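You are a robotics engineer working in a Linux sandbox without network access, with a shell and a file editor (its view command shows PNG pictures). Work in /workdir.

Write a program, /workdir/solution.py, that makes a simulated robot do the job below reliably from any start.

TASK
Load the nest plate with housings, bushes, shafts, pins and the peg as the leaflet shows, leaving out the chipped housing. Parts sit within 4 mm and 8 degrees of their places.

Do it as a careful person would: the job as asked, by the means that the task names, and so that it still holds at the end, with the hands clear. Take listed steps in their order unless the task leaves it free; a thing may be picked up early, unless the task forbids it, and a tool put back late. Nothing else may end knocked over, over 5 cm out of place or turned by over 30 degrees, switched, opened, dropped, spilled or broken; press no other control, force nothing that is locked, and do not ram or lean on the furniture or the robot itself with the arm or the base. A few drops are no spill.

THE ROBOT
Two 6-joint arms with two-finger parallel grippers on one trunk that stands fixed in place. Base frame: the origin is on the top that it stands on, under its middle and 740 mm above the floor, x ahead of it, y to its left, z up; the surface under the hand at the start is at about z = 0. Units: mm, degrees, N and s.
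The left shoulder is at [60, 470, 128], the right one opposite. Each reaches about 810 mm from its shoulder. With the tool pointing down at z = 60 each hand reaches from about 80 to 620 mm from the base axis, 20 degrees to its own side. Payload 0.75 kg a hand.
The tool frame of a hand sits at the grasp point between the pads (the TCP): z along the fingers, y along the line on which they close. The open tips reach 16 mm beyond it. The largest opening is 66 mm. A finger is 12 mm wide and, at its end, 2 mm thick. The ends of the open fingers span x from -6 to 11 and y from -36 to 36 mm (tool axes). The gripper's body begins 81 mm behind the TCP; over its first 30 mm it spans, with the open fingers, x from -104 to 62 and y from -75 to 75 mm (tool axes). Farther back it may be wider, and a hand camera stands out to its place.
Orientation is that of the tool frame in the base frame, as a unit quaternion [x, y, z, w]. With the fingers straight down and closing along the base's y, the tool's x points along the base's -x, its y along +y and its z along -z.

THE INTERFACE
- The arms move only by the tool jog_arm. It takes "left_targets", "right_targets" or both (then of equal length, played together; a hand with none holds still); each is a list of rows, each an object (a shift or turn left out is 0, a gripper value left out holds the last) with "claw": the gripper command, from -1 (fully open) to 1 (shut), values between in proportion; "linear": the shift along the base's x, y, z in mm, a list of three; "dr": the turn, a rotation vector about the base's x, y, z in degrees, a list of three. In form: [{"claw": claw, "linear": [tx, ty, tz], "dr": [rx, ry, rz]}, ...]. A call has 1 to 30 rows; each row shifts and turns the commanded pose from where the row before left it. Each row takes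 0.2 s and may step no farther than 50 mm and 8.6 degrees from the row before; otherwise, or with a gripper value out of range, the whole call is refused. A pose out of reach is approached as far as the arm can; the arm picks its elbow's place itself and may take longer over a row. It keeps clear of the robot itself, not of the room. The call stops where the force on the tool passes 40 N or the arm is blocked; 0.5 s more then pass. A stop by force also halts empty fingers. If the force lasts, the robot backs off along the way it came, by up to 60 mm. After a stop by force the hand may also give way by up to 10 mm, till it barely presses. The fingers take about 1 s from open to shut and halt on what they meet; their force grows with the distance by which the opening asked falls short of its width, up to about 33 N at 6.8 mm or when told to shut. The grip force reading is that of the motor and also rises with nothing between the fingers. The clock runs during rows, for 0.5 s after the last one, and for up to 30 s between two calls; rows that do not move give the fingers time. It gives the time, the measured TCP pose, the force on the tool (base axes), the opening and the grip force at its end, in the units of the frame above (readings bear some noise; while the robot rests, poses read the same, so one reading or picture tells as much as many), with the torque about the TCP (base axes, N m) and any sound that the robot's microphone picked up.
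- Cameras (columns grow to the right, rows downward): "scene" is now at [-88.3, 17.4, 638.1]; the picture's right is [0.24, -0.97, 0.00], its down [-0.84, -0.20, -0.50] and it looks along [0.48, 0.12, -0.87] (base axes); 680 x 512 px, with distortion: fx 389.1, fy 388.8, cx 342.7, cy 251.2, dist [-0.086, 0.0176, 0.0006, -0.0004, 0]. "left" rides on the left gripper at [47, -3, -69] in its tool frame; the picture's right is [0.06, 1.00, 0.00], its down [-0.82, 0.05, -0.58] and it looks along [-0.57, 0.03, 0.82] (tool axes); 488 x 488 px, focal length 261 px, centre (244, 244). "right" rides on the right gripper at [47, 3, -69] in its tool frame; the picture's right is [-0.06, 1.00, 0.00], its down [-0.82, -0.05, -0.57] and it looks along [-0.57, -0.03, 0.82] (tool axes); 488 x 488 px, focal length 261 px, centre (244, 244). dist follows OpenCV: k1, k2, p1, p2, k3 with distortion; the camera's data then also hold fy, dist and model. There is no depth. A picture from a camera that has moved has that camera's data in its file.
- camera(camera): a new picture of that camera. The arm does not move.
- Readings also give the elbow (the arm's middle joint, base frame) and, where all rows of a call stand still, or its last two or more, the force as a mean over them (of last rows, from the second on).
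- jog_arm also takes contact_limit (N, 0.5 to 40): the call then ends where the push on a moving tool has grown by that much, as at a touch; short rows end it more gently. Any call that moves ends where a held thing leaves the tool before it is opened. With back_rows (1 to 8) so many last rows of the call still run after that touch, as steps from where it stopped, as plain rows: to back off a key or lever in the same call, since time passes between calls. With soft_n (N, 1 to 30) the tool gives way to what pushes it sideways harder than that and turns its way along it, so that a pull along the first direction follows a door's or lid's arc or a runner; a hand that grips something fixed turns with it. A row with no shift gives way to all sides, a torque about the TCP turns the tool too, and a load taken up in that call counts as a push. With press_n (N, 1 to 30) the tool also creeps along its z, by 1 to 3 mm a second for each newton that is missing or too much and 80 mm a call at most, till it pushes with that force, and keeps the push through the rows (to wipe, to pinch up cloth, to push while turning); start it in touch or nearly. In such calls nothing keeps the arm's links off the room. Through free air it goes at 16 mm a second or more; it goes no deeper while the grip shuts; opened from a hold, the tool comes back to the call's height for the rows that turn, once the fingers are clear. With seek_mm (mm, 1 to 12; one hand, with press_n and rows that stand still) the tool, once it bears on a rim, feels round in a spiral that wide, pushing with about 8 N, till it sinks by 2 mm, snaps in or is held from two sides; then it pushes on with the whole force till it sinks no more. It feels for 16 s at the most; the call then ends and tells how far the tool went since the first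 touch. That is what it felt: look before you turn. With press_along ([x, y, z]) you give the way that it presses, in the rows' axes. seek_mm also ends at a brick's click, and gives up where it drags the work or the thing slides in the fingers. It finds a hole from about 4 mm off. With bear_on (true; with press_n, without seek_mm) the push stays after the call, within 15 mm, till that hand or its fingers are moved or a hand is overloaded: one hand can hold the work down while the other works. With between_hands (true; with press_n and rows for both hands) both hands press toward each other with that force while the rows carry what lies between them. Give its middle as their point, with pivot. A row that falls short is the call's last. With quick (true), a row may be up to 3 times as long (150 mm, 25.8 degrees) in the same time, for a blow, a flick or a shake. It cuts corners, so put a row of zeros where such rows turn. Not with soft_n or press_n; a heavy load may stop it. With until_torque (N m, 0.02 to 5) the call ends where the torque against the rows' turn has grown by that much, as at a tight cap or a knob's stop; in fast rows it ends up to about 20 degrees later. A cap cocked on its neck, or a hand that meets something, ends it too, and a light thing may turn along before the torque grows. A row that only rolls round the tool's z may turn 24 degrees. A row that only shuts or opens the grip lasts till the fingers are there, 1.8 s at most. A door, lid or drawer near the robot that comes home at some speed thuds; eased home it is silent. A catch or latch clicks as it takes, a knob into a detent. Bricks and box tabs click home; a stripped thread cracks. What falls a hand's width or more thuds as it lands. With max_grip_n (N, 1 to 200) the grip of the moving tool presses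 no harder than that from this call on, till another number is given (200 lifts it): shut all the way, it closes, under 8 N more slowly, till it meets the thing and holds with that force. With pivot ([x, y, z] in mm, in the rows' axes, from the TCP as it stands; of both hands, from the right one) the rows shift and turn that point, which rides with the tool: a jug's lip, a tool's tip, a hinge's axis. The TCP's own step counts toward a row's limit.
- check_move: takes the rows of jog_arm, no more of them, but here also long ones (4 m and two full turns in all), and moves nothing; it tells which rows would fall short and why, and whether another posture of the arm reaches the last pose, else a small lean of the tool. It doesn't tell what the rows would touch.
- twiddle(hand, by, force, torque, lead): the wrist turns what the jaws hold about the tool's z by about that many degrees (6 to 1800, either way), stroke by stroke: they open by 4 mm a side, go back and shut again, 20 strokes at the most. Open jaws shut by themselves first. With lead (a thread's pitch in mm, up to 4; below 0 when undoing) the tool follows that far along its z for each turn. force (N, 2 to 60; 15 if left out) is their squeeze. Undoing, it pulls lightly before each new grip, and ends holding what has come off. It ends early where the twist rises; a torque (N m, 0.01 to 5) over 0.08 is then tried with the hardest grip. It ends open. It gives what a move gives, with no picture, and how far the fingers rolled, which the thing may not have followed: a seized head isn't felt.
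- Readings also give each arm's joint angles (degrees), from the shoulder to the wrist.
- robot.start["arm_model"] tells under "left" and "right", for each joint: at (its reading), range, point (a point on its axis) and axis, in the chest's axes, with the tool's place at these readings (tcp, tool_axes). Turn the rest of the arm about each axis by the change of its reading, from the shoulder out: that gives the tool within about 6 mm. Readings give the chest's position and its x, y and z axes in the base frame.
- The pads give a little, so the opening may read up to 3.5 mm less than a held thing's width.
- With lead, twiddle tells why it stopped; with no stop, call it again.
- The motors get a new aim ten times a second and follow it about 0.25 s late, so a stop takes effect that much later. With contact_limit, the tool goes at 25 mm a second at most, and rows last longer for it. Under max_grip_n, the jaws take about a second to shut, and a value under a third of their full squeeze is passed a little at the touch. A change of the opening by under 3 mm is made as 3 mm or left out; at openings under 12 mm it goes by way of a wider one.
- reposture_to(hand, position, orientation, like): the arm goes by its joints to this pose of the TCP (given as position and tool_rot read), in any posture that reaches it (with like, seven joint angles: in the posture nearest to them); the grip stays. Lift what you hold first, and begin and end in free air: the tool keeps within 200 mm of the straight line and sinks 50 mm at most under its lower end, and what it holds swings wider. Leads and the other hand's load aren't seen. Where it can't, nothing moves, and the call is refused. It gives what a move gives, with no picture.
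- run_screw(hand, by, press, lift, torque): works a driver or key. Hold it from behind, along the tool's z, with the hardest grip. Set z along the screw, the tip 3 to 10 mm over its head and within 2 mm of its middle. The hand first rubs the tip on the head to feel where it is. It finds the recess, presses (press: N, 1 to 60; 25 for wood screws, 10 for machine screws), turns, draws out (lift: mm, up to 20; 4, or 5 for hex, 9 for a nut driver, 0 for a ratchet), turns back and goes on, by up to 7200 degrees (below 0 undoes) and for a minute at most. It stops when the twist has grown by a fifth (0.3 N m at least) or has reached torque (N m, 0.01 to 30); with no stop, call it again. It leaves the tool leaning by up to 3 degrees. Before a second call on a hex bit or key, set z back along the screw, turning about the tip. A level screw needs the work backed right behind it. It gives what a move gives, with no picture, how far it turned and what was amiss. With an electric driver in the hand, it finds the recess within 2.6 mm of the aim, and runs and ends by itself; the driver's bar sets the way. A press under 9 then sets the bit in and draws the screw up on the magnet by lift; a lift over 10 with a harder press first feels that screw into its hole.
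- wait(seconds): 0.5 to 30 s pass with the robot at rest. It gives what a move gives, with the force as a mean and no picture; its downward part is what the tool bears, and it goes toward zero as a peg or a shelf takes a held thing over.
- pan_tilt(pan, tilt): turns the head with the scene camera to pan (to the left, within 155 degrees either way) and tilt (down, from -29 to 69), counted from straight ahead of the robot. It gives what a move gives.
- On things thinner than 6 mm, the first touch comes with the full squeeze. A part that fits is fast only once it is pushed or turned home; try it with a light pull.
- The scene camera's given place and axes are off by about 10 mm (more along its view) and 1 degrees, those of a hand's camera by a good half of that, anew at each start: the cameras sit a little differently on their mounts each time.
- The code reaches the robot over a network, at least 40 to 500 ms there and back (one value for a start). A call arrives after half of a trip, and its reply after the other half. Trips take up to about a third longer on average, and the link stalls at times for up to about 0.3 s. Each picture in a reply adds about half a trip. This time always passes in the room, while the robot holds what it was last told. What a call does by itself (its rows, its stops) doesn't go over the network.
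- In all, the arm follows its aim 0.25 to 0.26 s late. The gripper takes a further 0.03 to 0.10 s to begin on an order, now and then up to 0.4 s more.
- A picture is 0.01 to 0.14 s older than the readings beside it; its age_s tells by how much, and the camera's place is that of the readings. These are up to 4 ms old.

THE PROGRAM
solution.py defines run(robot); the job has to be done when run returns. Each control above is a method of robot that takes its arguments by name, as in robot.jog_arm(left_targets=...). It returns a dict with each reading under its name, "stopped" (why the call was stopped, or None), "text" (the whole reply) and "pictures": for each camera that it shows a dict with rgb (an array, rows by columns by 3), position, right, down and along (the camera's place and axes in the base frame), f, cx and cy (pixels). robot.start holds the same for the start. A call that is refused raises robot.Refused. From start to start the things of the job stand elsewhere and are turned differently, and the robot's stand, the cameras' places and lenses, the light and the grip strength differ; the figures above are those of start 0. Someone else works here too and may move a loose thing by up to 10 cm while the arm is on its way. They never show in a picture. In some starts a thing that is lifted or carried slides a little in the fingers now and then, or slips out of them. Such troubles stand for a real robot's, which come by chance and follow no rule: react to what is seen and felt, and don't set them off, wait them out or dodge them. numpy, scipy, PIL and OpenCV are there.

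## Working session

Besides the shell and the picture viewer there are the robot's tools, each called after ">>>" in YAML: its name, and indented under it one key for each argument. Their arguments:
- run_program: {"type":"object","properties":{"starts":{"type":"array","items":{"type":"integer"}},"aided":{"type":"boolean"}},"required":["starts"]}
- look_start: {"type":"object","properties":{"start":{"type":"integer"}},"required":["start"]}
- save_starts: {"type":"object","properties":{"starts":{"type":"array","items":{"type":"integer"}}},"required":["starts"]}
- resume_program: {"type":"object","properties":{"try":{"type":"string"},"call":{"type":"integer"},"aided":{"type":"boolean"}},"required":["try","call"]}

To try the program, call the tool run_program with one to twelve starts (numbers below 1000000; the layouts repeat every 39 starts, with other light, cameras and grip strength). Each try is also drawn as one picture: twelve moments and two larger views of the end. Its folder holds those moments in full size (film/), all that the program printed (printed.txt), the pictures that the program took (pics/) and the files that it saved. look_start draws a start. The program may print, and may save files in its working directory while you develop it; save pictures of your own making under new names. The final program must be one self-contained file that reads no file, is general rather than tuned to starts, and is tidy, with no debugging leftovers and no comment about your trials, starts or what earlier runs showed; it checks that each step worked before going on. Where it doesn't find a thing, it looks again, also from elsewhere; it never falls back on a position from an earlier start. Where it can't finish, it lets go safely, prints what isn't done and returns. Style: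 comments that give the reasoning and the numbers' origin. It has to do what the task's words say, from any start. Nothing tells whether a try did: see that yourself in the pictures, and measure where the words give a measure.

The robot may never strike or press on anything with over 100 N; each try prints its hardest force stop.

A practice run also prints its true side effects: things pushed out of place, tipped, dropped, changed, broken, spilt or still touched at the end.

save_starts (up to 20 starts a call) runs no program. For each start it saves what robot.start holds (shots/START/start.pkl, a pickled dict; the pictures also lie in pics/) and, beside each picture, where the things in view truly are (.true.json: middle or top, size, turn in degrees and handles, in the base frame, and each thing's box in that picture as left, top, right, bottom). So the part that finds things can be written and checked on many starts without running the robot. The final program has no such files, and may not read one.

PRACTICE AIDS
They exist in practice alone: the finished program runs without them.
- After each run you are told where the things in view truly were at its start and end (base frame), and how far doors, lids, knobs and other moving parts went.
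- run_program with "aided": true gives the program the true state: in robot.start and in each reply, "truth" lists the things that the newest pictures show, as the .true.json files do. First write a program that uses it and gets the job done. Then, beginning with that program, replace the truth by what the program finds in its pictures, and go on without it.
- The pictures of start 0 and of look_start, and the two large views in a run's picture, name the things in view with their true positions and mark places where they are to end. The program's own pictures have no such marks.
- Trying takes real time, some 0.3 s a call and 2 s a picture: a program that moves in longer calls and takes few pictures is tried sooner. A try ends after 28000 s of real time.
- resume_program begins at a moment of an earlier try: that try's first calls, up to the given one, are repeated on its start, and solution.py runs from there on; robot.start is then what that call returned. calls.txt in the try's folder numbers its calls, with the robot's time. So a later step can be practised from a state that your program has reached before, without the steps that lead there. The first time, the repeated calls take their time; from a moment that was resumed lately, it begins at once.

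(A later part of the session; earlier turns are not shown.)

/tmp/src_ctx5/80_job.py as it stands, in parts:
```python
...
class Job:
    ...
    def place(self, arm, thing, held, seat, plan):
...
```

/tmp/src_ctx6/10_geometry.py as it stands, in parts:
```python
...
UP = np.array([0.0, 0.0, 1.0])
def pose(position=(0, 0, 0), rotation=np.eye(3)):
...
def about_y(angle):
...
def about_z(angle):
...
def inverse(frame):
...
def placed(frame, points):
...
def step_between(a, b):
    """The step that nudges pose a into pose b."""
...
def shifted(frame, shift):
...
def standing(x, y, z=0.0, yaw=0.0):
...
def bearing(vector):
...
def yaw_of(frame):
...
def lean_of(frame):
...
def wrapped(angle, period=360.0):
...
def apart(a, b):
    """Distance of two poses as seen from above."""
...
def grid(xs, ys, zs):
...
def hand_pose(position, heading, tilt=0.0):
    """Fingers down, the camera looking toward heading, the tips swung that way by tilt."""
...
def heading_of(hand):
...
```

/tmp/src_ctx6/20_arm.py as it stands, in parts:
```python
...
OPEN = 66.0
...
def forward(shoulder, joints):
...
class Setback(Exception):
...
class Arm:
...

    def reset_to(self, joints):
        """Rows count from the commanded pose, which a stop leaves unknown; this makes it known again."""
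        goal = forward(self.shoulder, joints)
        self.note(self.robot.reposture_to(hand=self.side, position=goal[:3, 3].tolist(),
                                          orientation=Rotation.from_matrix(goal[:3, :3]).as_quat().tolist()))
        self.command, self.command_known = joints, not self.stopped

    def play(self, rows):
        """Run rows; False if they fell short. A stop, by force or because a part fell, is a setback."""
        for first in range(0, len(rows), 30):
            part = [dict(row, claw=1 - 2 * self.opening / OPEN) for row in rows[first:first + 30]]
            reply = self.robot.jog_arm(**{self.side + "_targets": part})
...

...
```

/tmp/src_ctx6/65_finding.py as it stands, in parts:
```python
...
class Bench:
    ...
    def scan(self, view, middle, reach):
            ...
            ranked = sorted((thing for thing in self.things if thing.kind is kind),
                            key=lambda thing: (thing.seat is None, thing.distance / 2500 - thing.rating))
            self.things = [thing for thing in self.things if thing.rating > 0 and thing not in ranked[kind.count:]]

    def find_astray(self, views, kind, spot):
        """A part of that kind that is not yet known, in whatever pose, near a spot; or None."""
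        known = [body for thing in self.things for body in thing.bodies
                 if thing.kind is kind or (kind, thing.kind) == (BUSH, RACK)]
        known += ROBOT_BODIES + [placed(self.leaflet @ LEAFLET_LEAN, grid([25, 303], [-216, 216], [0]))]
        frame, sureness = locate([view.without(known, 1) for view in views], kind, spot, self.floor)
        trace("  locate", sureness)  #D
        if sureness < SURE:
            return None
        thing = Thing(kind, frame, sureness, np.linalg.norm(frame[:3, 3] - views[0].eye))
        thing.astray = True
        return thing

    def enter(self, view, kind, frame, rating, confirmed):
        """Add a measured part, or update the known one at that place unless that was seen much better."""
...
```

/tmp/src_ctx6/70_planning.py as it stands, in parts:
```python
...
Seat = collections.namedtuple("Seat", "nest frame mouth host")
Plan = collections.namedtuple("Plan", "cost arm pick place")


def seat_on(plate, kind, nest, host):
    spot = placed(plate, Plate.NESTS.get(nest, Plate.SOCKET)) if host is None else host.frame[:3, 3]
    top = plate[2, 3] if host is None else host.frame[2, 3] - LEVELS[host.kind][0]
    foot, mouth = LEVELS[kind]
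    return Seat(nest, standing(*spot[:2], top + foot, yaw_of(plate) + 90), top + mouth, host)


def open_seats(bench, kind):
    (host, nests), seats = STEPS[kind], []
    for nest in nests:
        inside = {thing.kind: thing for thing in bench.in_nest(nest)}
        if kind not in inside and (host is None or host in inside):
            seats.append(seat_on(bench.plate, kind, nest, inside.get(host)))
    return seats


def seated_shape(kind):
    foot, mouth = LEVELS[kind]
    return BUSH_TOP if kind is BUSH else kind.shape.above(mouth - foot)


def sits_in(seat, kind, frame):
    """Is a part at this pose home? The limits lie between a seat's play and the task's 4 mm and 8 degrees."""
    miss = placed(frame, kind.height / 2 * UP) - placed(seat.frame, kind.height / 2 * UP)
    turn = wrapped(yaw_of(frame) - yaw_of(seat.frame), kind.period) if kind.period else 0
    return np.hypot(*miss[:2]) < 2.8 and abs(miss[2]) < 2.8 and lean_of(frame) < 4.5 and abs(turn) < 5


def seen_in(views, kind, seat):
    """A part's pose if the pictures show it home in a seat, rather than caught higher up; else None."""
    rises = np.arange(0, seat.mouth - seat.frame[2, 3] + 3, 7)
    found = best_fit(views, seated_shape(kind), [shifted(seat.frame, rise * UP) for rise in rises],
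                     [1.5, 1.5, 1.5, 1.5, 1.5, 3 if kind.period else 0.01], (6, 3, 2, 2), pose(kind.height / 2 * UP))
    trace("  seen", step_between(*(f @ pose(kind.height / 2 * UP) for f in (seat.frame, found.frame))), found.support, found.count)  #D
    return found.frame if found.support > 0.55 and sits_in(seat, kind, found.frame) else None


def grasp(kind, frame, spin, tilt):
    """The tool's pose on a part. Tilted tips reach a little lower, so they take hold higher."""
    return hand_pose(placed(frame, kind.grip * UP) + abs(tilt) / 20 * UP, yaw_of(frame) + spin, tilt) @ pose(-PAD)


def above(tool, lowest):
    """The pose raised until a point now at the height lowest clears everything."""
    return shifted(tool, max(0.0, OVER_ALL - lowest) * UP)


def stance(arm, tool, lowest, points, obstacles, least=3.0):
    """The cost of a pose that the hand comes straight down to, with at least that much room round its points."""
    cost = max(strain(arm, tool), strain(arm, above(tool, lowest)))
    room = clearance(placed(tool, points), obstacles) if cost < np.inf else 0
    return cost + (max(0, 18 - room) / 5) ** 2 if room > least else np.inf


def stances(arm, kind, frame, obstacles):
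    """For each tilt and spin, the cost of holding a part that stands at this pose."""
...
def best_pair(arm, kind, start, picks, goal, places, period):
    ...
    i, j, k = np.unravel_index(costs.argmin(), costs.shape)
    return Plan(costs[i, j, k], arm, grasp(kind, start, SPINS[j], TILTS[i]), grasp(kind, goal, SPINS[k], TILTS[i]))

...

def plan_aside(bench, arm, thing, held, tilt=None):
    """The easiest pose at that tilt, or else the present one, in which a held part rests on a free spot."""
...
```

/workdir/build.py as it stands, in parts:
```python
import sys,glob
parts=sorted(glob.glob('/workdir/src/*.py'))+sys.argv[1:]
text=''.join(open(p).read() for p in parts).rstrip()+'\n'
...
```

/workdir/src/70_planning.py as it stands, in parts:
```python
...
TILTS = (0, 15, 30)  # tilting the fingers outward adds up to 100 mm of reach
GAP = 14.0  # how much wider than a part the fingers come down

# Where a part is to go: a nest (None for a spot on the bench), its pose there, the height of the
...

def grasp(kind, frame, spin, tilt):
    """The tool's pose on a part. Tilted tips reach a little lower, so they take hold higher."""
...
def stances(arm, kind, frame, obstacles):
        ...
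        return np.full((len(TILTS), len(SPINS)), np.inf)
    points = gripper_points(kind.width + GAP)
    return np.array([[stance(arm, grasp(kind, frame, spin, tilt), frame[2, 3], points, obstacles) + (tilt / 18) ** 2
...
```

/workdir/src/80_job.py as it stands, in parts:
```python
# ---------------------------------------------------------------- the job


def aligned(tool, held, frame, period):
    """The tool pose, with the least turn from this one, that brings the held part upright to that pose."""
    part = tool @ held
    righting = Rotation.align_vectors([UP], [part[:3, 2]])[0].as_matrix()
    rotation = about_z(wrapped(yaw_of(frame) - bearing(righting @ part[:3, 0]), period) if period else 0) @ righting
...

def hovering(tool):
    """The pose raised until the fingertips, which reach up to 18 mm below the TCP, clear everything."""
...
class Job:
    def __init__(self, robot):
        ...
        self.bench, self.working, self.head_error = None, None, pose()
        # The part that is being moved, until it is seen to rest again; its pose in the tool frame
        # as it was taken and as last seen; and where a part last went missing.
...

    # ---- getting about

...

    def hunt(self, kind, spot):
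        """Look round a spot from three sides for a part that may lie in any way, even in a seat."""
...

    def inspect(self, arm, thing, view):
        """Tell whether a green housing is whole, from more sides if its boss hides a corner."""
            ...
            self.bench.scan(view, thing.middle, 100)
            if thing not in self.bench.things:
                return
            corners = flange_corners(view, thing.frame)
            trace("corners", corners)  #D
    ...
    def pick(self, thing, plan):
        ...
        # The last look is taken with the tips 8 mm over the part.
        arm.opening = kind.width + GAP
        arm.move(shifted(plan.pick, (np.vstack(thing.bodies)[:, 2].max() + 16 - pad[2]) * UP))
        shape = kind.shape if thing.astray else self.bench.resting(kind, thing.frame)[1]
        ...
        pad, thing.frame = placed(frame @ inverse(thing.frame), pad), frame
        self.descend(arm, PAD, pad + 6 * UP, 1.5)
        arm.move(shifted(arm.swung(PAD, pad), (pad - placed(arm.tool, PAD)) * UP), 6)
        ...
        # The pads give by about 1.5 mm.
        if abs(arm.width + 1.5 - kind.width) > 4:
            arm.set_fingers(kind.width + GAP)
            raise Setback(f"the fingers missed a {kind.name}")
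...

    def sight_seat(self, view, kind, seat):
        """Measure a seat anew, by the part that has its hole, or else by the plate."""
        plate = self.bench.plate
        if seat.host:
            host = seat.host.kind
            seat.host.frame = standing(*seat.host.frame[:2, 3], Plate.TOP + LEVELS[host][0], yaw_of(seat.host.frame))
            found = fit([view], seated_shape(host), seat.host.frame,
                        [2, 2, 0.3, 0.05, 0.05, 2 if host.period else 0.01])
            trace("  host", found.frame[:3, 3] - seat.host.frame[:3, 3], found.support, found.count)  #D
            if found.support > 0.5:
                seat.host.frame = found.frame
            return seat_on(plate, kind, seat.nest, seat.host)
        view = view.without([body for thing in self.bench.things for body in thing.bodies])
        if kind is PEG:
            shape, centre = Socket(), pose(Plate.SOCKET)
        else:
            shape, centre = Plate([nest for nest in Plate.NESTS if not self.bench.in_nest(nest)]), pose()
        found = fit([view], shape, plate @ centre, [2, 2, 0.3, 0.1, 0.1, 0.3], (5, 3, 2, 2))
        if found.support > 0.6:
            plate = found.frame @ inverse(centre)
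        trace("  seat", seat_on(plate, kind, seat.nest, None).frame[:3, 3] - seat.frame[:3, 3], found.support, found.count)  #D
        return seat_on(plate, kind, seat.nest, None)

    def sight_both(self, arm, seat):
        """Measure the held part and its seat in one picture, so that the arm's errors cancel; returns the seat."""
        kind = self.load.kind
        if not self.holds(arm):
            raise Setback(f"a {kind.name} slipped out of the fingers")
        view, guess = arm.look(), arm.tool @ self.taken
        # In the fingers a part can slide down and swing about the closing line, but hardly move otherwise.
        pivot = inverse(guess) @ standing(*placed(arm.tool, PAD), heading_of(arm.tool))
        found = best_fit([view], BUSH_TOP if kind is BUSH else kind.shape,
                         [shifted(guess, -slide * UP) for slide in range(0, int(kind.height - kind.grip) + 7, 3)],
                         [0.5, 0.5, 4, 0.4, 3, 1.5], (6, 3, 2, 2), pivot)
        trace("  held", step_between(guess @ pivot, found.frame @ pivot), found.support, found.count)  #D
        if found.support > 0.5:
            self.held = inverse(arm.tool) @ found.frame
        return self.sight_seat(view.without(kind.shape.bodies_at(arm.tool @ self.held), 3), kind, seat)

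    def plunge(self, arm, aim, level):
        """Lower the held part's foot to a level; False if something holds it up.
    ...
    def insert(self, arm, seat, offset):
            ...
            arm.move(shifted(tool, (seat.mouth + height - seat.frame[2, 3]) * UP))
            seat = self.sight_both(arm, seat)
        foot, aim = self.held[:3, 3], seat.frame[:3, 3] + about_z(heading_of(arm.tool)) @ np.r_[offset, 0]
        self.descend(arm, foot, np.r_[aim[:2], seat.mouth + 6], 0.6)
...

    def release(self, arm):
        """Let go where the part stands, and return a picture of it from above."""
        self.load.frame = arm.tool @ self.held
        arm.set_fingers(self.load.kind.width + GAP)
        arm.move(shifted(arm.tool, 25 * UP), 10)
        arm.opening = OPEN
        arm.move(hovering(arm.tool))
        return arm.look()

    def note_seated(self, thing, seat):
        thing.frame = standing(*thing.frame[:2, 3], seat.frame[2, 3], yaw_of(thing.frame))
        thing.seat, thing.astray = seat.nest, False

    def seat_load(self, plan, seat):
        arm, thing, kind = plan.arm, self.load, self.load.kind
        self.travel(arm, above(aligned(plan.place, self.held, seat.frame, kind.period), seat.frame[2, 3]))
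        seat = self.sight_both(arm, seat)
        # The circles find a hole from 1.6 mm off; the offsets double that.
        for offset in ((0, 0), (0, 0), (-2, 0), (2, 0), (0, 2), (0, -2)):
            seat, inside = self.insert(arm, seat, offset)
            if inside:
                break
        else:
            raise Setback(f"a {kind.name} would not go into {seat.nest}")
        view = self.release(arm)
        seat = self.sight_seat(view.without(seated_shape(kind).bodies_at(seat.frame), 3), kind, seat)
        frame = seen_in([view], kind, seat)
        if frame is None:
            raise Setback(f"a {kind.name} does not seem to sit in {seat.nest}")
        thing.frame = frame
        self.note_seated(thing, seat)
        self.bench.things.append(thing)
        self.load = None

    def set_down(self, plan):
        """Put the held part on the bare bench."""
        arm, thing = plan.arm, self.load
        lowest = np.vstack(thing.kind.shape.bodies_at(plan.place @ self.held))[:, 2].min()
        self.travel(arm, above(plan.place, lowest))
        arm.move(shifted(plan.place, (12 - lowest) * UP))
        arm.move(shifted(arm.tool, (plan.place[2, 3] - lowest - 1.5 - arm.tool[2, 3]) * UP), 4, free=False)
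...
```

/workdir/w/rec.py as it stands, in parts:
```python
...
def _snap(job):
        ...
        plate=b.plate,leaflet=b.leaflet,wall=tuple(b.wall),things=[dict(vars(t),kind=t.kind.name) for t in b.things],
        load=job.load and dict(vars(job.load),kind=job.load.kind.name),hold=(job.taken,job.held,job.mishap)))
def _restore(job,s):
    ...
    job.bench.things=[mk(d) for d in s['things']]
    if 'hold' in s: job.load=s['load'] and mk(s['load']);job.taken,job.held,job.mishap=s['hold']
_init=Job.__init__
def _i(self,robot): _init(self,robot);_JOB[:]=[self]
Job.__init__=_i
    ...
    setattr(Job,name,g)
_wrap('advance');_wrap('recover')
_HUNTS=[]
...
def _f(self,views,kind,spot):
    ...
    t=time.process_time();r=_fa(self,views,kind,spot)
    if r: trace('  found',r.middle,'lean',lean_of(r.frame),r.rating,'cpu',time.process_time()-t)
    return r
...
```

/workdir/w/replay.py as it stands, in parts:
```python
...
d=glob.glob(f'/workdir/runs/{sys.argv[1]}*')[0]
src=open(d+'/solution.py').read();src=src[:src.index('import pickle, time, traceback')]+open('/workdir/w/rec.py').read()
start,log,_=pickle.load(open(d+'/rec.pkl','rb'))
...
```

```bash
cd /workdir && cat > w/t15.py <<'EOF'
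exec(open('/workdir/w/recs.py').read())
out=pickle.load(open('/tmp/t14.pkl','rb'));H=pickle.load(open('/workdir/w/hunts.pkl','rb'))
Z={'green housing':24,'blue housing':26,'bush':31,'shaft':47,'pin':43,'peg':35}
R={}
rows=collections.defaultdict(list)
for i,run,n,kn,nest,lab,d,r in out:
    h=H[i];k=KINDS[kn]
    if h['run'] not in R: R[h['run']]=Rec(h['run'])
    T=[]
    for m in h['views']:
        t=R[h['run']].log[m-1][2].get('truth') or [];T+=t if isinstance(t,list) else sum(t.values(),[])
    spot=placed(h['state']['plate'],Plate.NESTS.get(nest,Plate.SOCKET))
    c=[t for t in T if truth_kind(t) is k and np.linalg.norm((t['centre']-spot)[:2])<25]
    good=bool(c) and abs(c[0]['centre'][2]-Z[kn])<1.5 and c[0]['tilt']%180<3
    tag='in' if good else ('near' if c else 'empty')
    if r[-1]>1.2: rows[kn,tag].append(r)
    if tag=='near' or (tag=='in' and (r[0]<.6 or r[3]<.4 or r[2]>2.4)): print(tag,run,n,kn,nest,c[0]['centre'][2],c[0]['tilt'],np.array(r))
for key in sorted(rows):
    A=np.array(rows[key]);print(key,len(A),*[f'{nm} {A[:,j].min():.2f}..{A[:,j].max():.2f}' for j,nm in((0,'sup'),(2,'off'),(3,'al'),(4,'col'),(5,'dz'),(6,'lean'))])
EOF
OMP_NUM_THREADS=1 python3 w/t15.py
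```

```text
near 12 234 blue housing A2 29.0 5 [  0.55 304.     2.9    0.54   1.     2.42   4.25   0.9    3.  ]
in 12 467 green housing A3 24.0 0 [  0.86 221.     2.47   0.85   1.    -0.3    0.42   0.86   2.48]
in 13 320 bush B2 31.0 0 [  0.65 124.     0.45   0.27   0.52  -2.35   0.51   0.73   3.  ]
near 13 320 shaft B2 50.0 90 [  0.33 114.     1.41  -0.18   0.49  -1.85   2.16   0.39   3.  ]
in 13 373 bush A1 31.0 0 [  0.9  124.     2.42   0.6    0.92  -1.12   0.62   0.92   3.  ]
in 13 373 bush B2 31.0 0 [ 0.56 64.    1.03  0.05  0.31  0.46  0.6   0.58  1.4 ]
in 13 373 shaft A1 47.0 0 [  0.57 113.     1.49   0.68   0.81  -2.02   2.31   0.82   3.  ]
near 13 373 shaft B2 50.0 90 [ 0.4  97.    0.21 -0.17  0.25 -0.69  1.    0.48  2.26]
in 13 481 blue housing B3 26.0 0 [  0.86 184.     2.82   0.52   0.8   -1.62   1.53   0.93   1.22]
in 13 481 bush B2 31.0 0 [ 0.79 47.    1.86  0.14  0.33 -0.38  1.5   0.76  1.06]
near 13 481 shaft B2 50.0 90 [ 0.34 67.    0.86 -0.11  0.41 -0.71  3.03  0.52  1.14]
near 14 229 bush A3 39.0 29 [  0.54 127.     1.33   0.52   0.51   0.75   2.05   0.51   3.  ]
near 14 386 bush A3 39.0 29 [ 0.61 62.    1.55  0.37  0.74 -0.32  2.11  0.57  1.71]
near 14 412 bush A3 39.0 29 [  0.57 105.     1.59   0.45   0.6    0.24   2.01   0.55   2.77]
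in 15 640 blue housing B3 26.0 0 [  0.87 141.     0.09   0.25   0.42  -1.51   1.36   0.87   1.31]
in 15 640 bush A3 31.0 0 [  1.   113.     2.82   0.91   1.    -0.75   1.22   1.     2.98]
in 15 816 blue housing A2 26.0 0 [ 0.96 50.    1.36  0.22  0.72  1.03  1.02  0.88  0.72]
in 16 455 bush A1 31.0 0 [ 0.98 66.    2.47  0.71  0.96 -0.81  0.82  0.98  2.  ]
in 16 661 green housing B2 24.0 0 [  0.8  132.     1.13   0.35   0.     0.36   1.57   0.8    1.26]
near 16 661 blue housing B3 43.0 45 [  0.16 302.     0.68   0.14   0.78  -0.43   1.7    0.18   3.  ]
near 16 661 pin B3 42.0 45 [  0.43 211.     0.74   0.     0.23   0.65   0.99   0.42   3.  ]
near 16 706 blue housing B3 43.0 45 [  0.14 184.     2.58   0.26   0.41  -3.77   1.2    0.17   2.19]
near 16 706 pin B3 42.0 45 [  0.39 132.     0.86  -0.11   0.13  -0.81   2.15   0.45   2.21]
near 16 868 blue housing B3 43.0 45 [  0.17 197.     1.29   0.23   0.41  -3.45   0.56   0.21   1.88]
near 16 868 pin B3 42.0 45 [  0.37 171.     0.24  -0.07   0.31  -0.29   1.23   0.41   2.33]
in 17 484 pin B1 43.0 0 [ 0.6  78.    0.25  0.2   1.   -3.6   0.86  0.58  1.27]
('blue housing', 'empty') 29 sup 0.02..0.13 off 0.42..4.61 al 0.40..0.70 col 0.00..0.00 dz -3.59..3.97 lean 0.05..0.78
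('blue housing', 'in') 45 sup 0.66..0.94 off 0.09..2.82 al 0.25..0.81 col 0.29..1.00 dz -2.46..1.19 lean 0.16..3.89
('blue housing', 'near') 4 sup 0.14..0.55 off 0.68..2.90 al 0.14..0.54 col 0.41..1.00 dz -3.77..2.42 lean 0.56..4.25
('bush', 'empty') 36 sup 0.33..0.70 off 0.22..4.37 al 0.28..0.80 col 0.00..0.00 dz -7.14..1.50 lean 0.32..2.23
('bush', 'in') 25 sup 0.56..1.00 off 0.29..2.82 al 0.05..1.00 col 0.31..1.00 dz -2.35..0.46 lean 0.36..2.71
('bush', 'near') 3 sup 0.54..0.61 off 1.33..1.59 al 0.37..0.52 col 0.51..0.74 dz -0.32..0.75 lean 2.01..2.11
('green housing', 'empty') 13 sup 0.04..0.11 off 0.56..2.47 al 0.30..0.66 col 0.00..0.00 dz -3.00..2.05 lean 0.07..0.62
('green housing', 'in') 63 sup 0.61..0.99 off 0.10..2.47 al 0.35..0.99 col 0.00..1.00 dz -2.42..2.01 lean 0.07..2.60
('peg', 'empty') 16 sup 0.00..0.00 off 0.00..0.00 al 0.19..0.55 col 0.00..0.00 dz 0.00..0.00 lean 0.00..0.00
('peg', 'in') 4 sup 0.84..0.94 off 0.29..0.54 al 0.75..0.82 col 0.90..0.99 dz -1.61..-0.79 lean 0.24..1.18
('pin', 'empty') 29 sup 0.23..0.54 off 0.14..2.18 al -0.06..0.32 col 0.00..0.85 dz -6.43..-0.13 lean 0.29..5.39
('pin', 'in') 19 sup 0.60..0.84 off 0.25..1.90 al 0.20..0.88 col 0.82..1.00 dz -3.60..0.08 lean 0.14..4.22
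('pin', 'near') 3 sup 0.37..0.43 off 0.24..0.86 al -0.11..0.00 col 0.13..0.31 dz -0.81..0.65 lean 0.99..2.15
('shaft', 'empty') 7 sup 0.36..0.48 off 0.29..2.17 al 0.07..0.30 col 0.00..0.15 dz -2.70..0.92 lean 0.45..3.59
('shaft', 'in') 6 sup 0.57..0.85 off 0.71..1.49 al 0.68..0.87 col 0.28..0.81 dz -2.02..-0.72 lean 2.03..3.15
('shaft', 'near') 2 sup 0.33..0.40 off 0.21..1.41 al -0.18..-0.17 col 0.25..0.49 dz -1.85..-0.69 lean 1.00..2.16
```

```bash
cd /workdir && python3 - <<'EOF'
import re
def sub(path, old, new):
    s=open(path).read(); assert s.count(old)==1,(path,old[:60],s.count(old)); open(path,'w').write(s.replace(old,new))
def between(path, a, b, new):
    s=open(path).read(); i=s.index(a); j=s.index(b,i) if b else len(s); open(path,'w').write(s[:i]+new+s[j:])

A='src/20_arm.py'
between(A,'    def reset_to','    def play','''    def reset_to(self, joints):
        """Rows count from the commanded pose, which a stop leaves unknown; this makes it known again."""
        goal = forward(self.shoulder, joints)
        try:
            self.note(self.robot.reposture_to(hand=self.side, position=goal[:3, 3].tolist(),
                                              orientation=Rotation.from_matrix(goal[:3, :3]).as_quat().tolist()))
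        except self.robot.Refused:
            return  # the estimate is good enough to get to a freer place, where this is tried again
        self.command, self.command_known = joints, not self.stopped

''')

F='src/65_finding.py'
between(F,'    def find_astray','    def enter','''    def find_astray(self, views, kind, spot):
        """The likeliest part of that kind near a spot that is not yet known, in whatever pose."""
        known = [body for thing in self.things for body in thing.bodies
                 if thing.kind is kind or (kind, thing.kind) == (BUSH, RACK)]
        known += ROBOT_BODIES + [placed(self.leaflet @ LEAFLET_LEAN, grid([25, 303], [-216, 216], [0]))]
        frame, sureness = locate([view.without(known, 1) for view in views], kind, spot, self.floor)
        thing = Thing(kind, frame, sureness, np.linalg.norm(frame[:3, 3] - views[0].eye))
        thing.astray = lean_of(frame) > 5 or frame[2, 3] > 3
        if not thing.astray:
            thing.frame = standing(*thing.middle[:2], 0, yaw_of(frame))
        return thing

''')
sub(F,'key=lambda thing: (thing.seat is None, thing.distance / 2500 - thing.rating))','key=lambda thing: (not thing.seat, not thing.astray, thing.distance / 2500 - thing.rating))')

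P='src/70_planning.py'
sub(P,'Plan = collections.namedtuple("Plan", "cost arm pick place")','''# The tool's poses where it takes a part and where it lets go, and what lies between the fingers.
Plan = collections.namedtuple("Plan", "cost arm pick place width")
NO_PLAN = Plan(np.inf, None, None, None, None)''')
between(P,'def seat_on','def seated_shape','''def seat_on(plate, kind, nest, host):
    spot = placed(plate, Plate.NESTS.get(nest, Plate.SOCKET)) if host is None else host.frame[:3, 3]
    top = plate[2, 3] if host is None else host.frame[2, 3] - LEVELS[host.kind][0]
    foot, mouth = LEVELS[kind]
    return Seat(nest, standing(*spot[:2], top + foot, yaw_of(plate) + 90), top + mouth, host)


def seat_in(bench, kind, nest):
    hosts = [thing for thing in bench.in_nest(nest) if thing.kind is STEPS[kind][0]]
    return seat_on(bench.plate, kind, nest, hosts[0] if hosts else None)


def open_seats(bench, kind):
    """The seats that are ready for a part of that kind and still lack it."""
    host, nests = STEPS[kind]
    seats = [seat_in(bench, kind, nest) for nest in nests if all(thing.kind is not kind for thing in bench.in_nest(nest))]
    return [seat for seat in seats if seat.host or not host]


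''')
between(P,'def sits_in','def grasp','''def sits_in(seat, kind, frame):
    """Is a part at this pose home? The limits lie between a seat's play and the task's 4 mm and 8 degrees."""
    miss = placed(frame, kind.height / 2 * UP) - placed(seat.frame, kind.height / 2 * UP)
    turn = wrapped(yaw_of(frame) - yaw_of(seat.frame), kind.period) if kind.period else 0
    return np.hypot(*miss[:2]) < 3.5 and abs(miss[2]) < 2.5 and lean_of(frame) < 4 and abs(turn) < 5


def seen_in(bench, views, kind, seat):
    """The pose of a part of that kind if the pictures show it home in a seat, else None.

    The outline is held level and at the seat's height, so that a part caught on a rim does not match it.
    """
    shape = seated_shape(kind)
    middle = np.vstack(shape.bodies_at(seat.frame)).mean(0)
    others = [thing for thing in bench.things if (thing.seat, thing.kind) != (seat.nest, kind)]
    views = [view.without([body for thing in others for body in thing.bodies
                           if np.linalg.norm(thing.middle - view.eye) < np.linalg.norm(middle - view.eye)])
             for view in views]
    spread = [1.5, 1.5, 0.3, 0.2, 0.2, 3] if kind.period else [1.5, 1.5, 0.6, 0.6, 0.6, 0.01]
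    frame, sureness, _ = fit(views, shape, seat.frame, spread, (5, 3, 2, 2), pose(kind.height / 2 * UP))
    shares = np.array([visible(view, shape.bodies_at(frame)) for view in views])
    if shares.sum() < 0.35 * max(len(views), 1):
        return None
    if not shape.tint:
        # An empty seat's own edges support up to half of an outline that has no colour to go by.
        alignments = [alignment(view, slopes_of(view.rgb.mean(2), 1.0), shape, frame, count=500) for view in views]
        sureness = (sureness + shares @ alignments / shares.sum()) / 2
    if kind is BUSH:
        sureness *= max(share_of(view, "brass", view.project(placed(frame, circle(13.5, 22)))) for view in views) > 0.2
    trace("  seen", kind.name, seat.nest, step_between(seat.frame, frame), sureness, shares)  #D
    return frame if sureness > 0.57 and sits_in(seat, kind, frame) else None


''')
sub(P,'''    room = clearance(placed(tool, points), obstacles) if cost < np.inf else 0
''','''    points = placed(tool, points)
    room = clearance(points, obstacles) if cost < np.inf and points[:, 2].min() > 1.5 else 0
''')
sub(P,'''    return Plan(costs[i, j, k], arm, grasp(kind, start, SPINS[j], TILTS[i]), grasp(kind, goal, SPINS[k], TILTS[i]))''',
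'''    return Plan(costs[i, j, k], arm, grasp(kind, start, SPINS[j], TILTS[i]), grasp(kind, goal, SPINS[k], TILTS[i]),
                kind.width)''')
between(P,'def plan_aside',None,'''def plan_aside(bench, arm, thing, held, width, tilt):
    """The easiest pose at that tilt in which a held part rests on a free spot of the bench."""
    obstacles, points, plans = bench.obstacles(thing), gripper_points(min(width + GAP, OPEN)), [NO_PLAN]
    # Both this arm and the regrasp that follows have it easiest about 400 mm from the shoulder.
    for spot in free_spots(bench, thing, arm.shoulder + 400 * about_z(polar(arm, pose(thing.middle))[1])[:, 0]):
        for heading in SPINS:
            tool = hand_pose((0, 0, 0), heading, tilt)
            body = np.vstack(thing.kind.shape.bodies_at(tool @ held))
            tool = shifted(tool, spot.frame[:3, 3] - np.r_[body[:, :2].mean(0), body[:, 2].min()])
            # A part that is laid down with its top toward the shoulder would be hard to stand up from there.
            inward = (tool @ held)[:2, 2] @ (arm.shoulder - tool[:3, 3])[:2] > 0.3 * apart(tool, pose(arm.shoulder))
            plans.append(Plan(stance(arm, tool, 0, points, obstacles) + 8 * inward, arm, None, tool, width))
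    return min(plans, key=lambda plan: plan.cost)


def handles(thing):
    """Where fingers that close level can take a fallen part: its pose, the hand's heading, grip and width."""
    kind, frame, slack = thing.kind, thing.frame, np.sin(np.radians(FALLEN))
    if kind.period and lean_of(frame) > 45:
        # The flange would bar the way to the boss, so it is taken itself, across either pair of its sides.
        length, width, thickness = np.ptp(FLANGE, axis=0)
        return [(frame, bearing(frame[:3, axis]) + turn, thickness / 2, across)
                for axis, across in enumerate((length, width)) for turn in (90, -90) if abs(frame[2, axis]) < slack]
    ends = [frame] + [frame @ pose(kind.height * UP, about_y(180))] * (kind in REVERSIBLE)
    return [(end, bearing(end[:3, 2]) + spin, kind.grip, kind.width) for end in ends for spin in SPINS
            if abs(np.linalg.norm(end[:2, 2]) * np.sin(np.radians(spin))) < slack]


def plan_righting(bench, arms, thing):
    """How to stand a fallen part up on the bench or, if no grasp allows that, to lay it where one will.

    The hand tips by the change of the part's lean between taking it and setting it down; beyond
    -40 and 50 degrees its cameras would touch the bench. A housing let go at 30 degrees falls upright.
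    """
    obstacles, ways = bench.obstacles(thing), handles(thing)
    for goal in (0, 30, 90) if thing.kind.period else (0, 90):
        picks = []
        for arm, (frame, heading, grip, width), end_tilt in itertools.product(arms, ways, range(-40, 51, 10)):
            lean, points = bearing([frame[2, 2], frame[:3, 2] @ about_z(heading)[:, 0]]), gripper_points(width + GAP)
            for tilt in {end_tilt - wrapped(lean - side * goal) for side in (1, -1)}:
                # The tips reach 7 to 9 mm below the pads; they must still get past the part's middle.
                for rise in (0, 2, 4, 5.5, 8) if -46 < tilt < 56 else ():
                    tool = hand_pose(placed(frame, grip * UP) + rise * UP, heading, tilt) @ pose(-PAD)
                    cost = stance(arm, tool, 0, points, obstacles, 1.5) + rise ** 2 / 5 + (tilt ** 2 + end_tilt ** 2) / 900
                    picks += [(cost, arm, tool, frame, width, end_tilt)] * int(cost < np.inf)
        for _, arm, tool, frame, width, end_tilt in sorted(picks, key=lambda pick: pick[0]):
            plan = plan_aside(bench, arm, thing, inverse(tool) @ frame, width, end_tilt)
            if plan.cost < np.inf:
                thing.frame = frame
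                return plan._replace(pick=tool)
    return NO_PLAN
''')
EOF
cat w/t9.py; grep -h " host " runs/016*/trace.txt | awk '{print $(NF-1), $NF}' | sort -n | head -12;  grep -h " held " runs/016*/trace.txt | awk '{print $(NF-1), $NF}' | sort -n | head -12; grep -h "!!" runs/016*/trace.txt | cut -c1-200 | head
```

```text
exec(open('/workdir/w/recs.py').read())
import time
S=pickle.load(open('runs/010_start8/states.pkl','rb'));print(sorted(S))
arms,B=restore(S[sorted(S)[9]]);print(B.plate[:2,3],[(t.kind.name[:5],t.seat) for t in B.things if t.seat])
rng=np.random.default_rng(0)
for k,lean,z,on in [(SHAFT,90,8,0),(SHAFT,90,24,1),(SHAFT,90,24,1),(SHAFT,60,41,1),(BUSH,71,15.5,0),(BUSH,71,15.5,0),(BUSH,180,11,0),(BUSH,71,31.5,1),(PIN,90,12.5,0),(PIN,90,31,1),(PEG,90,11,0),(PEG,180,17,0),(GREEN,104,22,0)]:
    for i in range(300):
        xy=placed(B.plate,[rng.uniform(-80,80),rng.uniform(-150,120),0])[:2] if on else [rng.uniform(120,550),rng.uniform(-400,400)]
        f=pose(np.r_[xy,z],about_z(rng.uniform(0,360))@about_y(lean))@pose(-k.height/2*UP)
        t=Thing(k,f,1,1)
        if clearance(np.vstack(t.bodies)+4*UP,B.obstacles())>0: break
    t0=time.time();p=plan_righting(B,arms,t)
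    if p.cost==np.inf: print(k.name,lean,on,'NONE');continue
    print(k.name,lean,on,round(p.cost,1),p.arm.side,polar(p.arm,p.pick).round(),polar(p.arm,p.place).round(),round(lean_of(p.place@inverse(p.pick)@f)),p.arm.joints_for(p.place)[3:].round(),round(time.time()-t0,1))
0.08 109
0.16 44
0.69 89
0.71 111
0.71 129
0.74 108
0.75 99
0.77 60
0.78 92
0.79 126
0.81 108
0.81 78
one []
one []
the tool.
the tool.
0.53 120
0.58 122
0.62 122
0.75 138
0.76 134
0.78 121
0.80 134
0.80 86
[330] !! jog_arm stopped in row 7 (right hand): the held thing left the tool; the commanded pose is now the measured one []
[287] !! jog_arm stopped in row 6 (right hand): the held thing left the tool; the commanded pose is now the measured one []
```

```bash
cd /workdir && cat > /tmp/a.py <<'EOF'
exec(open('/workdir/w/recs.py').read())
for d in sorted(glob.glob('runs/0*/rec.pkl')):
    R=Rec(d.split('/')[1])
    for i,(n,k,r) in enumerate(R.log):
        if r.get('stopped'):
            side=list(k)[0].split('_')[0] if n=='jog_arm' else k.get('hand')
            prev=[x[2][side+'_width'] for x in R.log[:i] if side+'_width' in x[2]][-1]
            print(d.split('/')[1],i+1,r['stopped'][:70],prev,r[side+'_width'],np.array(r[side+'_position']))
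EOF
OMP_NUM_THREADS=1 python3 /tmp/a.py
```

```text
009_start3 195 stopped in row 13 (right hand): the held thing left the tool; the comm 33.2 0.0 [377.3 -17.  119.2]
009_start3 509 stopped in row 7 (left hand): the held thing left the tool; the comman 32.4 0.0 [488.   29.1 120.1]
010_start8 164 stopped in row 5 (left hand): the held thing left the tool; the comman 35.2 0.0 [321.5 170.3  80. ]
011_start7 112 stopped in row 3 (right hand): it sank and bears again, or is held fro 32.3 32.3 [320.4 -65.1  51.9]
016_start14 330 stopped in row 7 (right hand): the held thing left the tool; the comma 23.7 0.0 [ 288.4 -448.1  139.9]
016_start16 287 stopped in row 6 (right hand): the held thing left the tool; the comma 33.2 0.0 [ 151.8 -265.4   52. ]
```

```bash
cd /workdir && cat > w/ed.py <<'EOF'
def sub(path, old, new):
    s=open(path).read(); assert s.count(old)==1,(path,old[:60],s.count(old)); open(path,'w').write(s.replace(old,new))
def between(path, a, b, new):
    s=open(path).read(); i=s.index(a); j=s.index(b,i) if b else len(s); open(path,'w').write(s[:i]+new+s[j:])
G,A,V,S,R,C,F,P,J=['/workdir/src/'+n+'.py' for n in '10_geometry 20_arm 30_view 40_shapes 50_room 60_calibration 65_finding 70_planning 80_job'.split()]
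EOF
python3 - <<'EOF'
exec(open('/workdir/w/ed.py').read())
sub(P,'GAP = 14.0  # how much wider than a part the fingers come down\n','')
sub(P,'def grasp(kind','''def opening_for(width):
    """7 mm on either side leave room for the arm's errors, and keep the fingers off the neighbours."""
    return min(width + 14, OPEN)


def grasp(kind''')
sub(P,'gripper_points(kind.width + GAP)','gripper_points(opening_for(kind.width))')
sub(P,'gripper_points(min(width + GAP, OPEN))','gripper_points(opening_for(width))')
sub(P,'''            lean, points = bearing([frame[2, 2], frame[:3, 2] @ about_z(heading)[:, 0]]), gripper_points(width + GAP)
''','''            lean = bearing([frame[2, 2], frame[:3, 2] @ about_z(heading)[:, 0]])
            points = gripper_points(opening_for(width))
''')

between(J,'        # The part that is being moved','    # ---- getting about','''        # The part that is being moved, until it is seen to rest again, and its pose in the tool frame
        # as it was taken and as last seen.
        self.load, self.taken, self.held = None, None, None
        # Parts to be looked for, each as its kind and last known place, and the latest such place.
        self.missing, self.mishap = [], np.zeros(3)
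        self.searched = set()  # the kinds for which the hands have been all over the bench
        self.troubled = False  # something may have upset the plate since it was last reviewed
        self.reviewed = False  # nothing has been added to the plate since then

''')
between(J,'    def hunt','    def inspect','''    def views_round(self, spot):
        return self.views_of(self.nearest_arm(spot), spot, (-70, 0, 70), 50, 150)

    def hunt(self, kind, spot):
        """Look round a spot from three sides for a part that may lie in any way, even in a seat."""
        for centred_on_it in (False, True):
            views = self.views_round(spot)
            trace("hunt", kind.name, spot, len(views))  #D
            for seat in open_seats(self.bench, kind):
                frame = seen_in(self.bench, views, kind, seat) if apart(seat.frame, pose(spot)) < 150 else None
                if frame is not None:
                    self.note_seated(Thing(kind, frame, 1.0, 0.0), seat)
                    return
            thing = self.bench.find_astray(views, kind, spot)
            # Clutter rates up to 0.15. The fingers hide some of each picture, so what is off the middle gets a second look.
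            if thing.rating < 0.2 or centred_on_it or (apart(pose(thing.middle), pose(spot)) < 40 and thing.rating > SURE):
                break
            spot = thing.middle * [1, 1, 0]
        if thing.rating > 0.35:
            seats = [seat for seat in open_seats(self.bench, kind) if sits_in(seat, kind, thing.frame)]
            if seats:
                self.note_seated(thing, seats[0])
            else:
                self.bench.things.append(thing)
        for view in views:
            self.bench.scan(view, spot[:2], 150)

    def search(self, kind, count):
        """Look again for standing parts until that many are known: from the head, then all over with the hands."""
        self.searched.add(kind)
        self.survey_from_head()
        # Housings tend to lie on the left and the other parts on the right.
        for spot in sorted(LOOKOUTS, key=lambda spot: (spot[1] > 0) != bool(kind.period)):
            if len(self.candidates(kind)) < count:
                for view in self.views_of(self.arms[int(spot[1] < 0)], spot, [0], 60, 190):
                    self.bench.scan(view, spot[:2], 200)

    def comb(self, kind):
        """Hunt all over the bench, outward from the last mishap, until a part of that kind turns up."""
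        vacancies = len(open_seats(self.bench, kind))
        for spot in sorted(LOOKOUTS, key=lambda spot: np.linalg.norm(spot - self.mishap)):
            if not self.candidates(kind) and len(open_seats(self.bench, kind)) == vacancies:
                self.hunt(kind, spot)

    def review(self):
        """Look the plate over. A part that is not seen home there counts as missing till a closer look finds it."""
        seated = [thing for thing in self.bench.things if thing.seat]
        views = self.views_round(placed(self.bench.plate, Plate.CORNERS.mean(0))) if seated else []
        trace("review", len(views))  #D
        doubtful = [thing for kind in STEPS for thing in seated if thing.kind is kind
                    and seen_in(self.bench, views, kind, seat_in(self.bench, kind, thing.seat)) is None]
        for thing in doubtful:
            if seen_in(self.bench, self.views_round(thing.middle), thing.kind,
                       seat_in(self.bench, thing.kind, thing.seat)) is None:
                self.miss(thing)
        self.troubled, self.reviewed = False, True

    def miss(self, thing):
        if thing in self.bench.things:
            self.bench.things.remove(thing)
        self.mishap = thing.middle * [1, 1, 0]
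        self.missing.append((thing.kind, self.mishap))

''')
sub(J,'''def hovering(tool):''','''def lowest_point(thing, frame):
    return np.vstack(thing.kind.shape.bodies_at(frame))[:, 2].min()


def hovering(tool):''')
sub(J,'''# ---------------------------------------------------------------- the job

''','''# ---------------------------------------------------------------- the job

# Looking at these spots, which are about 200 mm apart, the hands see all of the bench that they reach.
LOOKOUTS = [np.array([x, side * y, 0]) for side in (1, -1)
            for x, y in ((330, 250), (520, 130), (560, 400), (400, 600), (150, 640), (130, 230), (250, 60))]

''')
sub(J,'''        if thing not in self.bench.things:
            raise Setback(f"a {thing.kind.name} is not where it was")''','''        if thing not in self.bench.things:
            self.searched.discard(thing.kind)
            raise Setback(f"a {thing.kind.name} is not where it was")''')
between(J,'        arm.opening = kind.width + GAP\n        arm.move(shifted(plan.pick','        self.descend(arm, PAD','''        arm.opening = opening_for(plan.width)
        arm.move(shifted(plan.pick, (np.vstack(thing.bodies)[:, 2].max() + 16 - pad[2]) * UP))
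        shape = kind.shape if thing.astray else self.bench.resting(kind, thing.frame)[1]
        frame, sureness = measure(self.bench.masked(arm.look(), kind), kind, shape, thing.frame)
        trace("  close look", frame[:3, 3] - thing.frame[:3, 3], sureness)  #D
        if sureness < 0.35 or apart(frame, thing.frame) > 8:
            if not thing.astray:
                raise Setback(f"a {kind.name} has gone from under the hand")
            frame = thing.frame  # among other parts, one picture tells less than the three that found it
        pad, thing.frame = placed(frame @ inverse(thing.frame), pad), frame
''')
sub(J,'''        if abs(arm.width + 1.5 - kind.width) > 4:
            arm.set_fingers(kind.width + GAP)''','''        if abs(arm.width + 1.5 - plan.width) > 4:
            arm.set_fingers(opening_for(max(plan.width, arm.width)))''')
between(J,'    def sight_seat','    def plunge','''    def sight_seat(self, view, kind, seat):
        """Measure a seat anew, by the part that has its hole or else by the plate; None if that is not seen."""
        plate = self.bench.plate
        if seat.host:
            host = seat.host.kind
            seat.host.frame = standing(*seat.host.frame[:2, 3], Plate.TOP + LEVELS[host][0], yaw_of(seat.host.frame))
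            found = fit([view], seated_shape(host), seat.host.frame,
                        [2, 2, 0.3, 0.05, 0.05, 2 if host.period else 0.01])
            trace("  host", found.frame[:3, 3] - seat.host.frame[:3, 3], found.support, found.count)  #D
            if found.support < 0.5:
                return None
            seat.host.frame = found.frame
            return seat_on(plate, kind, seat.nest, seat.host)
        view = view.without([body for thing in self.bench.things for body in thing.bodies])
        if kind is PEG:
            shape, centre = Socket(), pose(Plate.SOCKET)
        else:
            shape, centre = Plate([nest for nest in Plate.NESTS if not self.bench.in_nest(nest)]), pose()
        found = fit([view], shape, plate @ centre, [2, 2, 0.3, 0.1, 0.1, 0.3], (5, 3, 2, 2))
        trace("  seat", (found.frame @ inverse(centre))[:3, 3] - plate[:3, 3], found.support, found.count)  #D
        return seat_on(found.frame @ inverse(centre), kind, seat.nest, None) if found.support > 0.6 else None

    def sight_load(self, arm, shape):
        """Measure how the part sits in the fingers now; returns the rest of the picture."""
        kind = self.load.kind
        if not self.holds(arm):
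            raise Setback(f"a {kind.name} slipped out of the fingers")
        view, guess = arm.look(), arm.tool @ self.taken
        # In the fingers a part can slide down and swing about the closing line, but hardly move otherwise.
        # For one that was taken lying, down has been ahead as well.
        pivot = inverse(guess) @ standing(*placed(arm.tool, PAD), heading_of(arm.tool))
        slides = range(0, int(kind.height - kind.grip) + 7, 3)
        found = best_fit([view], shape, [shifted(guess, -slide * UP) for slide in slides],
                         [2 if self.load.astray else 0.5, 0.5, 4, 0.4, 3, 1.5], (6, 3, 2, 2), pivot)
        trace("  held", step_between(guess @ pivot, found.frame @ pivot), found.support, found.count)  #D
        if found.support > 0.5:
            self.held = inverse(arm.tool) @ found.frame
        return view.without(kind.shape.bodies_at(arm.tool @ self.held), 3)

    def sight_both(self, arm, seat):
        """Measure the held part and its seat in one picture, so that the arm's errors cancel."""
        kind = self.load.kind
        return self.sight_seat(self.sight_load(arm, BUSH_TOP if kind is BUSH else kind.shape), kind, seat)

''')
sub(J,'''            seat = self.sight_both(arm, seat)
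        foot''','''            seat = self.sight_both(arm, seat) or seat
        foot''')
between(J,'    def release',None,'''    def release(self, arm):
        """Let go where the part stands, and return a picture of it from above."""
        self.load.frame = arm.tool @ self.held
        arm.set_fingers(opening_for(arm.width + 1.5))
        arm.move(shifted(arm.tool, 25 * UP), 10)
        arm.opening = OPEN
        arm.move(hovering(arm.tool))
        return arm.look()

    def note_seated(self, thing, seat):
        thing.frame = standing(*thing.frame[:2, 3], seat.frame[2, 3], yaw_of(thing.frame))
        thing.seat, thing.astray, thing.whole, self.reviewed = seat.nest, False, True, False
        self.bench.things.append(thing)

    def seat_load(self, plan, seat):
        """Carry the held part to its seat, put it in, and see that it is home."""
        arm, thing, kind = plan.arm, self.load, self.load.kind
        self.travel(arm, above(aligned(plan.place, self.held, seat.frame, kind.period), seat.frame[2, 3]))
        sighted = self.sight_both(arm, seat)
        if seat.host and not sighted and not self.reviewed:
            raise Setback(f"the {seat.host.kind.name} in {seat.nest} is not as it was left")
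        seat = sighted or seat
        # The circles find a hole from 1.6 mm off; the offsets double that.
        for offset in ((0, 0), (0, 0), (-2, 0), (2, 0), (0, 2), (0, -2)):
            seat, inside = self.insert(arm, seat, offset)
            if inside:
                break
        else:
            raise Setback(f"a {kind.name} would not go into {seat.nest}")
        view = self.release(arm)
        seat = self.sight_seat(view.without(kind.shape.bodies_at(seat.frame), 3), kind, seat) or seat
        frame = seen_in(self.bench, [view], kind, seat)
        if frame is None:
            raise Setback(f"a {kind.name} does not seem to sit in {seat.nest}")
        thing.frame, self.load = frame, None
        self.note_seated(thing, seat)

    def set_down(self, plan):
        """Put the held part on the bare bench. Unless it is then seen to stand, it counts as missing."""
        arm, thing, kind = plan.arm, self.load, self.load.kind
        self.travel(arm, above(plan.place, lowest_point(thing, plan.place @ self.held)))
        arm.move(shifted(plan.place, (28 - lowest_point(thing, plan.place @ self.held)) * UP))
        self.sight_load(arm, kind.shape)
        upright = lean_of(plan.place @ self.taken) < 15
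        tool = aligned(arm.tool, self.held, arm.tool @ self.held, 0) if upright else arm.tool
        arm.move(shifted(tool, (10 - lowest_point(thing, tool @ self.held)) * UP))
        # 2.5 mm cover the error of the height, and press with as many newtons at most.
        arm.move(shifted(arm.tool, (-2.5 - lowest_point(thing, arm.tool @ self.held)) * UP), 4, free=False)
        view = self.bench.masked(self.release(arm), kind)
        frame, sureness = measure(view, kind, kind.shape, standing(*thing.frame[:2, 3], 0, yaw_of(thing.frame)))
        trace("  set down", frame[:3, 3] - thing.frame[:3, 3], lean_of(thing.frame), sureness)  #D
        self.load = None
        if upright and sureness > SURE:
            thing.frame, thing.rating, thing.astray = frame, sureness, False
            thing.distance = np.linalg.norm(thing.middle - view.eye)
            self.bench.things.append(thing)
        else:
            self.miss(thing)

    # ---- the steps

    def recover(self):
        """A move did not end as planned. A part that is still held is set down; any other is to be looked for."""
        arm, thing = self.working, self.load
        self.troubled = True
        if self.holds(arm):
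            plans = (plan_aside(self.bench, arm, thing, self.held, arm.width, tilt)
                     for tilt in (polar(arm, arm.tool)[4], 0, 20))
            plan = next((plan for plan in plans if plan.arm), None)
            if not plan:
                raise Setback(f"there is no room to set a {thing.kind.name} down")
            self.set_down(plan)
            return
        if arm.opening == 0:
            thing.frame = arm.tool @ self.held
        self.load = None
        self.miss(thing)
        arm.move(hovering(arm.tool))

    def advance(self, kind):
        """Make the next move of that kind's step; False if no such part is to be found."""
        vacancies = len(open_seats(self.bench, kind))
        if len(self.candidates(kind)) < vacancies and kind not in self.searched:
            self.search(kind, vacancies)
        if not self.candidates(kind):
            self.comb(kind)
            return bool(self.candidates(kind)) or len(open_seats(self.bench, kind)) < vacancies
        # A part that has gone astray may be in the others' way, so it comes first.
        things = [thing for thing in self.candidates(kind) if thing.astray][:1] or self.candidates(kind)
        if lean_of(things[0].frame) > FALLEN:
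            plan = plan_righting(self.bench, self.arms, things[0])
            if plan.arm:
                trace("righting", kind.name, plan.cost, plan.arm.side, polar(plan.arm, plan.pick), polar(plan.arm, plan.place))  #D
                self.pick(things[0], plan)
                self.set_down(plan)
                return True
        elif move := next_move(self.bench, self.arms, things, open_seats(self.bench, kind)):
            arm, thing, seat = move
            trace(kind.name, arm.side, thing.frame[:2, 3], "->", seat.nest or seat.frame[:2, 3])  #D
            thing.setbacks += 1
            plan = self.approach(arm, thing, seat)
            trace("  plan", plan.cost, polar(arm, plan.pick), polar(arm, plan.place))  #D
            self.pick(thing, plan)
            if seat.nest:
                self.seat_load(plan, seat)
            else:
                self.set_down(plan)
                thing.setbacks = 0
            return True
        self.miss(things[0])
        raise Setback(f"no hand can get at a {kind.name}")

    def to_do(self):
        """What the plate still lacks, in the leaflet's order."""
        filled = [(thing.kind, thing.seat) for thing in self.bench.things] if self.bench else []
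        return [(kind, nest) for kind, (_, nests) in STEPS.items() for nest in nests if (kind, nest) not in filled]

    def work(self):
        """Do the most urgent thing, over and over, until all is done or 25 of them bring no progress."""
        least, tries, ready = len(self.to_do()), 0, False
        while tries < 25:
            try:
                if not ready:
                    tries += 7
                    self.set_up()
                    tries, ready = 0, True
                elif self.load:
                    self.recover()
                elif self.missing:
                    self.hunt(*self.missing.pop(0))
                elif self.troubled or not (self.to_do() or self.reviewed):
                    self.review()
                elif not self.to_do() or not self.advance(self.to_do()[0][0]):
                    return
            except Setback as setback:
                print(f"Looking again: {setback}.")
            tries = 0 if len(self.to_do()) < least else tries + 1
            least = min(least, len(self.to_do()))

    def finish(self):
        """Put down what is held, take the hands away, and say how things stand."""
        for _ in range(3):
            try:
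                if self.load:
                    self.recover()
                self.park()
                break
            except Setback as setback:
                print(f"While clearing up: {setback}.")
        for kind, nest in self.to_do():
            print(f"Not done: no {kind.name} is seated in {nest}.")
        if not self.to_do():
            print("The plate is loaded." if self.reviewed else "The plate is loaded, but could not be looked over.")


def run(robot):
    job = Job(robot)
    try:
        job.work()
    finally:
        job.finish()
''')
EOF
grep -n "GAP" src/*; python3 - <<'EOF'
exec(open('/workdir/w/ed.py').read())
r='/workdir/w/rec.py'
sub(r,"hold=(job.taken,job.held,job.mishap)))","hold=(job.taken,job.held,job.mishap),\n        flags=([(k.name,s) for k,s in job.missing],[k.name for k in job.searched],job.troubled,job.reviewed)))")
sub(r,"job.taken,job.held,job.mishap=s['hold']\n","job.taken,job.held,job.mishap=s['hold']\n    if 'flags' in s: m,k,job.troubled,job.reviewed=s['flags'];job.missing=[(_KINDS[a],b) for a,b in m];job.searched={_KINDS[a] for a in k}\n")
sub(r,"_wrap('advance');_wrap('recover')","_wrap('advance');_wrap('recover');_wrap('review')")
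sub(r,"if r: trace('  found',r.middle","if r: trace('  found',r.middle")
sub('/workdir/w/t9.py',"(GREEN,104,22,0)]","(GREEN,104,22,0),(GREEN,119,22,0),(GREEN,180,10,0),(BLUE,180,27.5,1),(BLUE,20,35,1)]")
EOF
OMP_NUM_THREADS=1 python3 w/t9.py
```

```text
[32, 34, 58, 83, 104, 128, 151, 171, 228, 252, 358, 439, 497, 522, 550, 572, 598, 622, 658, 712, 748]
[272.53 177.62] [('green', 'A3'), ('green', 'B2'), ('green', 'A1'), ('blue ', 'B1'), ('blue ', 'B3')]
shaft 90 0 0.0 left [223. -75.  20.  43.  50.] [340. -80.  42.   5. -40.] 180 [ 1. 98. -1.] 0.2
shaft 90 1 2.7 left [ 329.  -49.   31. -115.  -40.] [433. -31.  47. 121.  50.] 0 [  37.  102. -136.] 0.1
shaft 90 1 2.6 left [500. -57.  31. 139. -40.] [ 407.  -82.   47. -128.   50.] 180 [-26. 104. 147.] 0.1
shaft 60 1 2.6 left [379. -60.  53.  70. -10.] [ 417.  -82.   48. -128.   50.] 0 [-26. 105. 146.] 0.2
bush 71 0 2.5 right [507.  48.  24. -49. -21.] [ 430.   49.   27. -124.   50.] 0 [-31. 105. 139.] 0.1
bush 71 0 0.0 right [532.  47.  27.   2.   9.] [440.  47.  24.  -2. -10.] 90 [ 2. 75. -1.] 0.2
bush 180 0 3.0 left [575. -50.  14. 147. -40.] [440. -32.  25. 107.  50.] 90 [  43.   91. -132.] 0.2
bush 71 1 2.5 left [305. -43.  41.  19. -31.] [450. -36.  29. 111.  40.] 0 [  36.   88. -130.] 0.2
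pin 90 0 0.0 left [669. -63.  21.  24.  50.] [326. -81.  37.   6. -40.] 0 [ 1. 95. -2.] 0.2
pin 90 1 NONE
peg 90 0 0.0 right [488.  32.  19. -13.   0.] [389.  18.  19.  -3.   0.] 90 [ 1. 55. -0.] 0.2
peg 180 0 2.7 right [335.  44.  16. -26. -40.] [ 442.   46.   19. -106.   50.] 90 [-39.  93. 131.] 0.3
green housing 104 0 2.2 right [ 437.   45.   28. -163.  -34.] [ 475.   51.   25. -111.   40.] 30 [-31.  93. 127.] 0.2
green housing 119 0 0.7 left [196. -39.  34.  -9.   9.] [410. -29.  35.  89. -20.] 90 [-19.  62. -66.] 0.2
green housing 180 0 2.9 left [268. -21.  21. 111. -40.] [430. -32.  32. 107.  50.] 90 [  43.   91. -133.] 0.2
blue housing 180 1 2.9 left [433. -49.  42. -38. -40.] [431. -32.  37. 107.  50.] 90 [  43.   92. -132.] 0.2
blue housing 20 1 0.0 left [377. -55.  46.  -7. -39.] [337. -81.  27.   6. -20.] 5 [ 2. 73. -2.] 0.3
```

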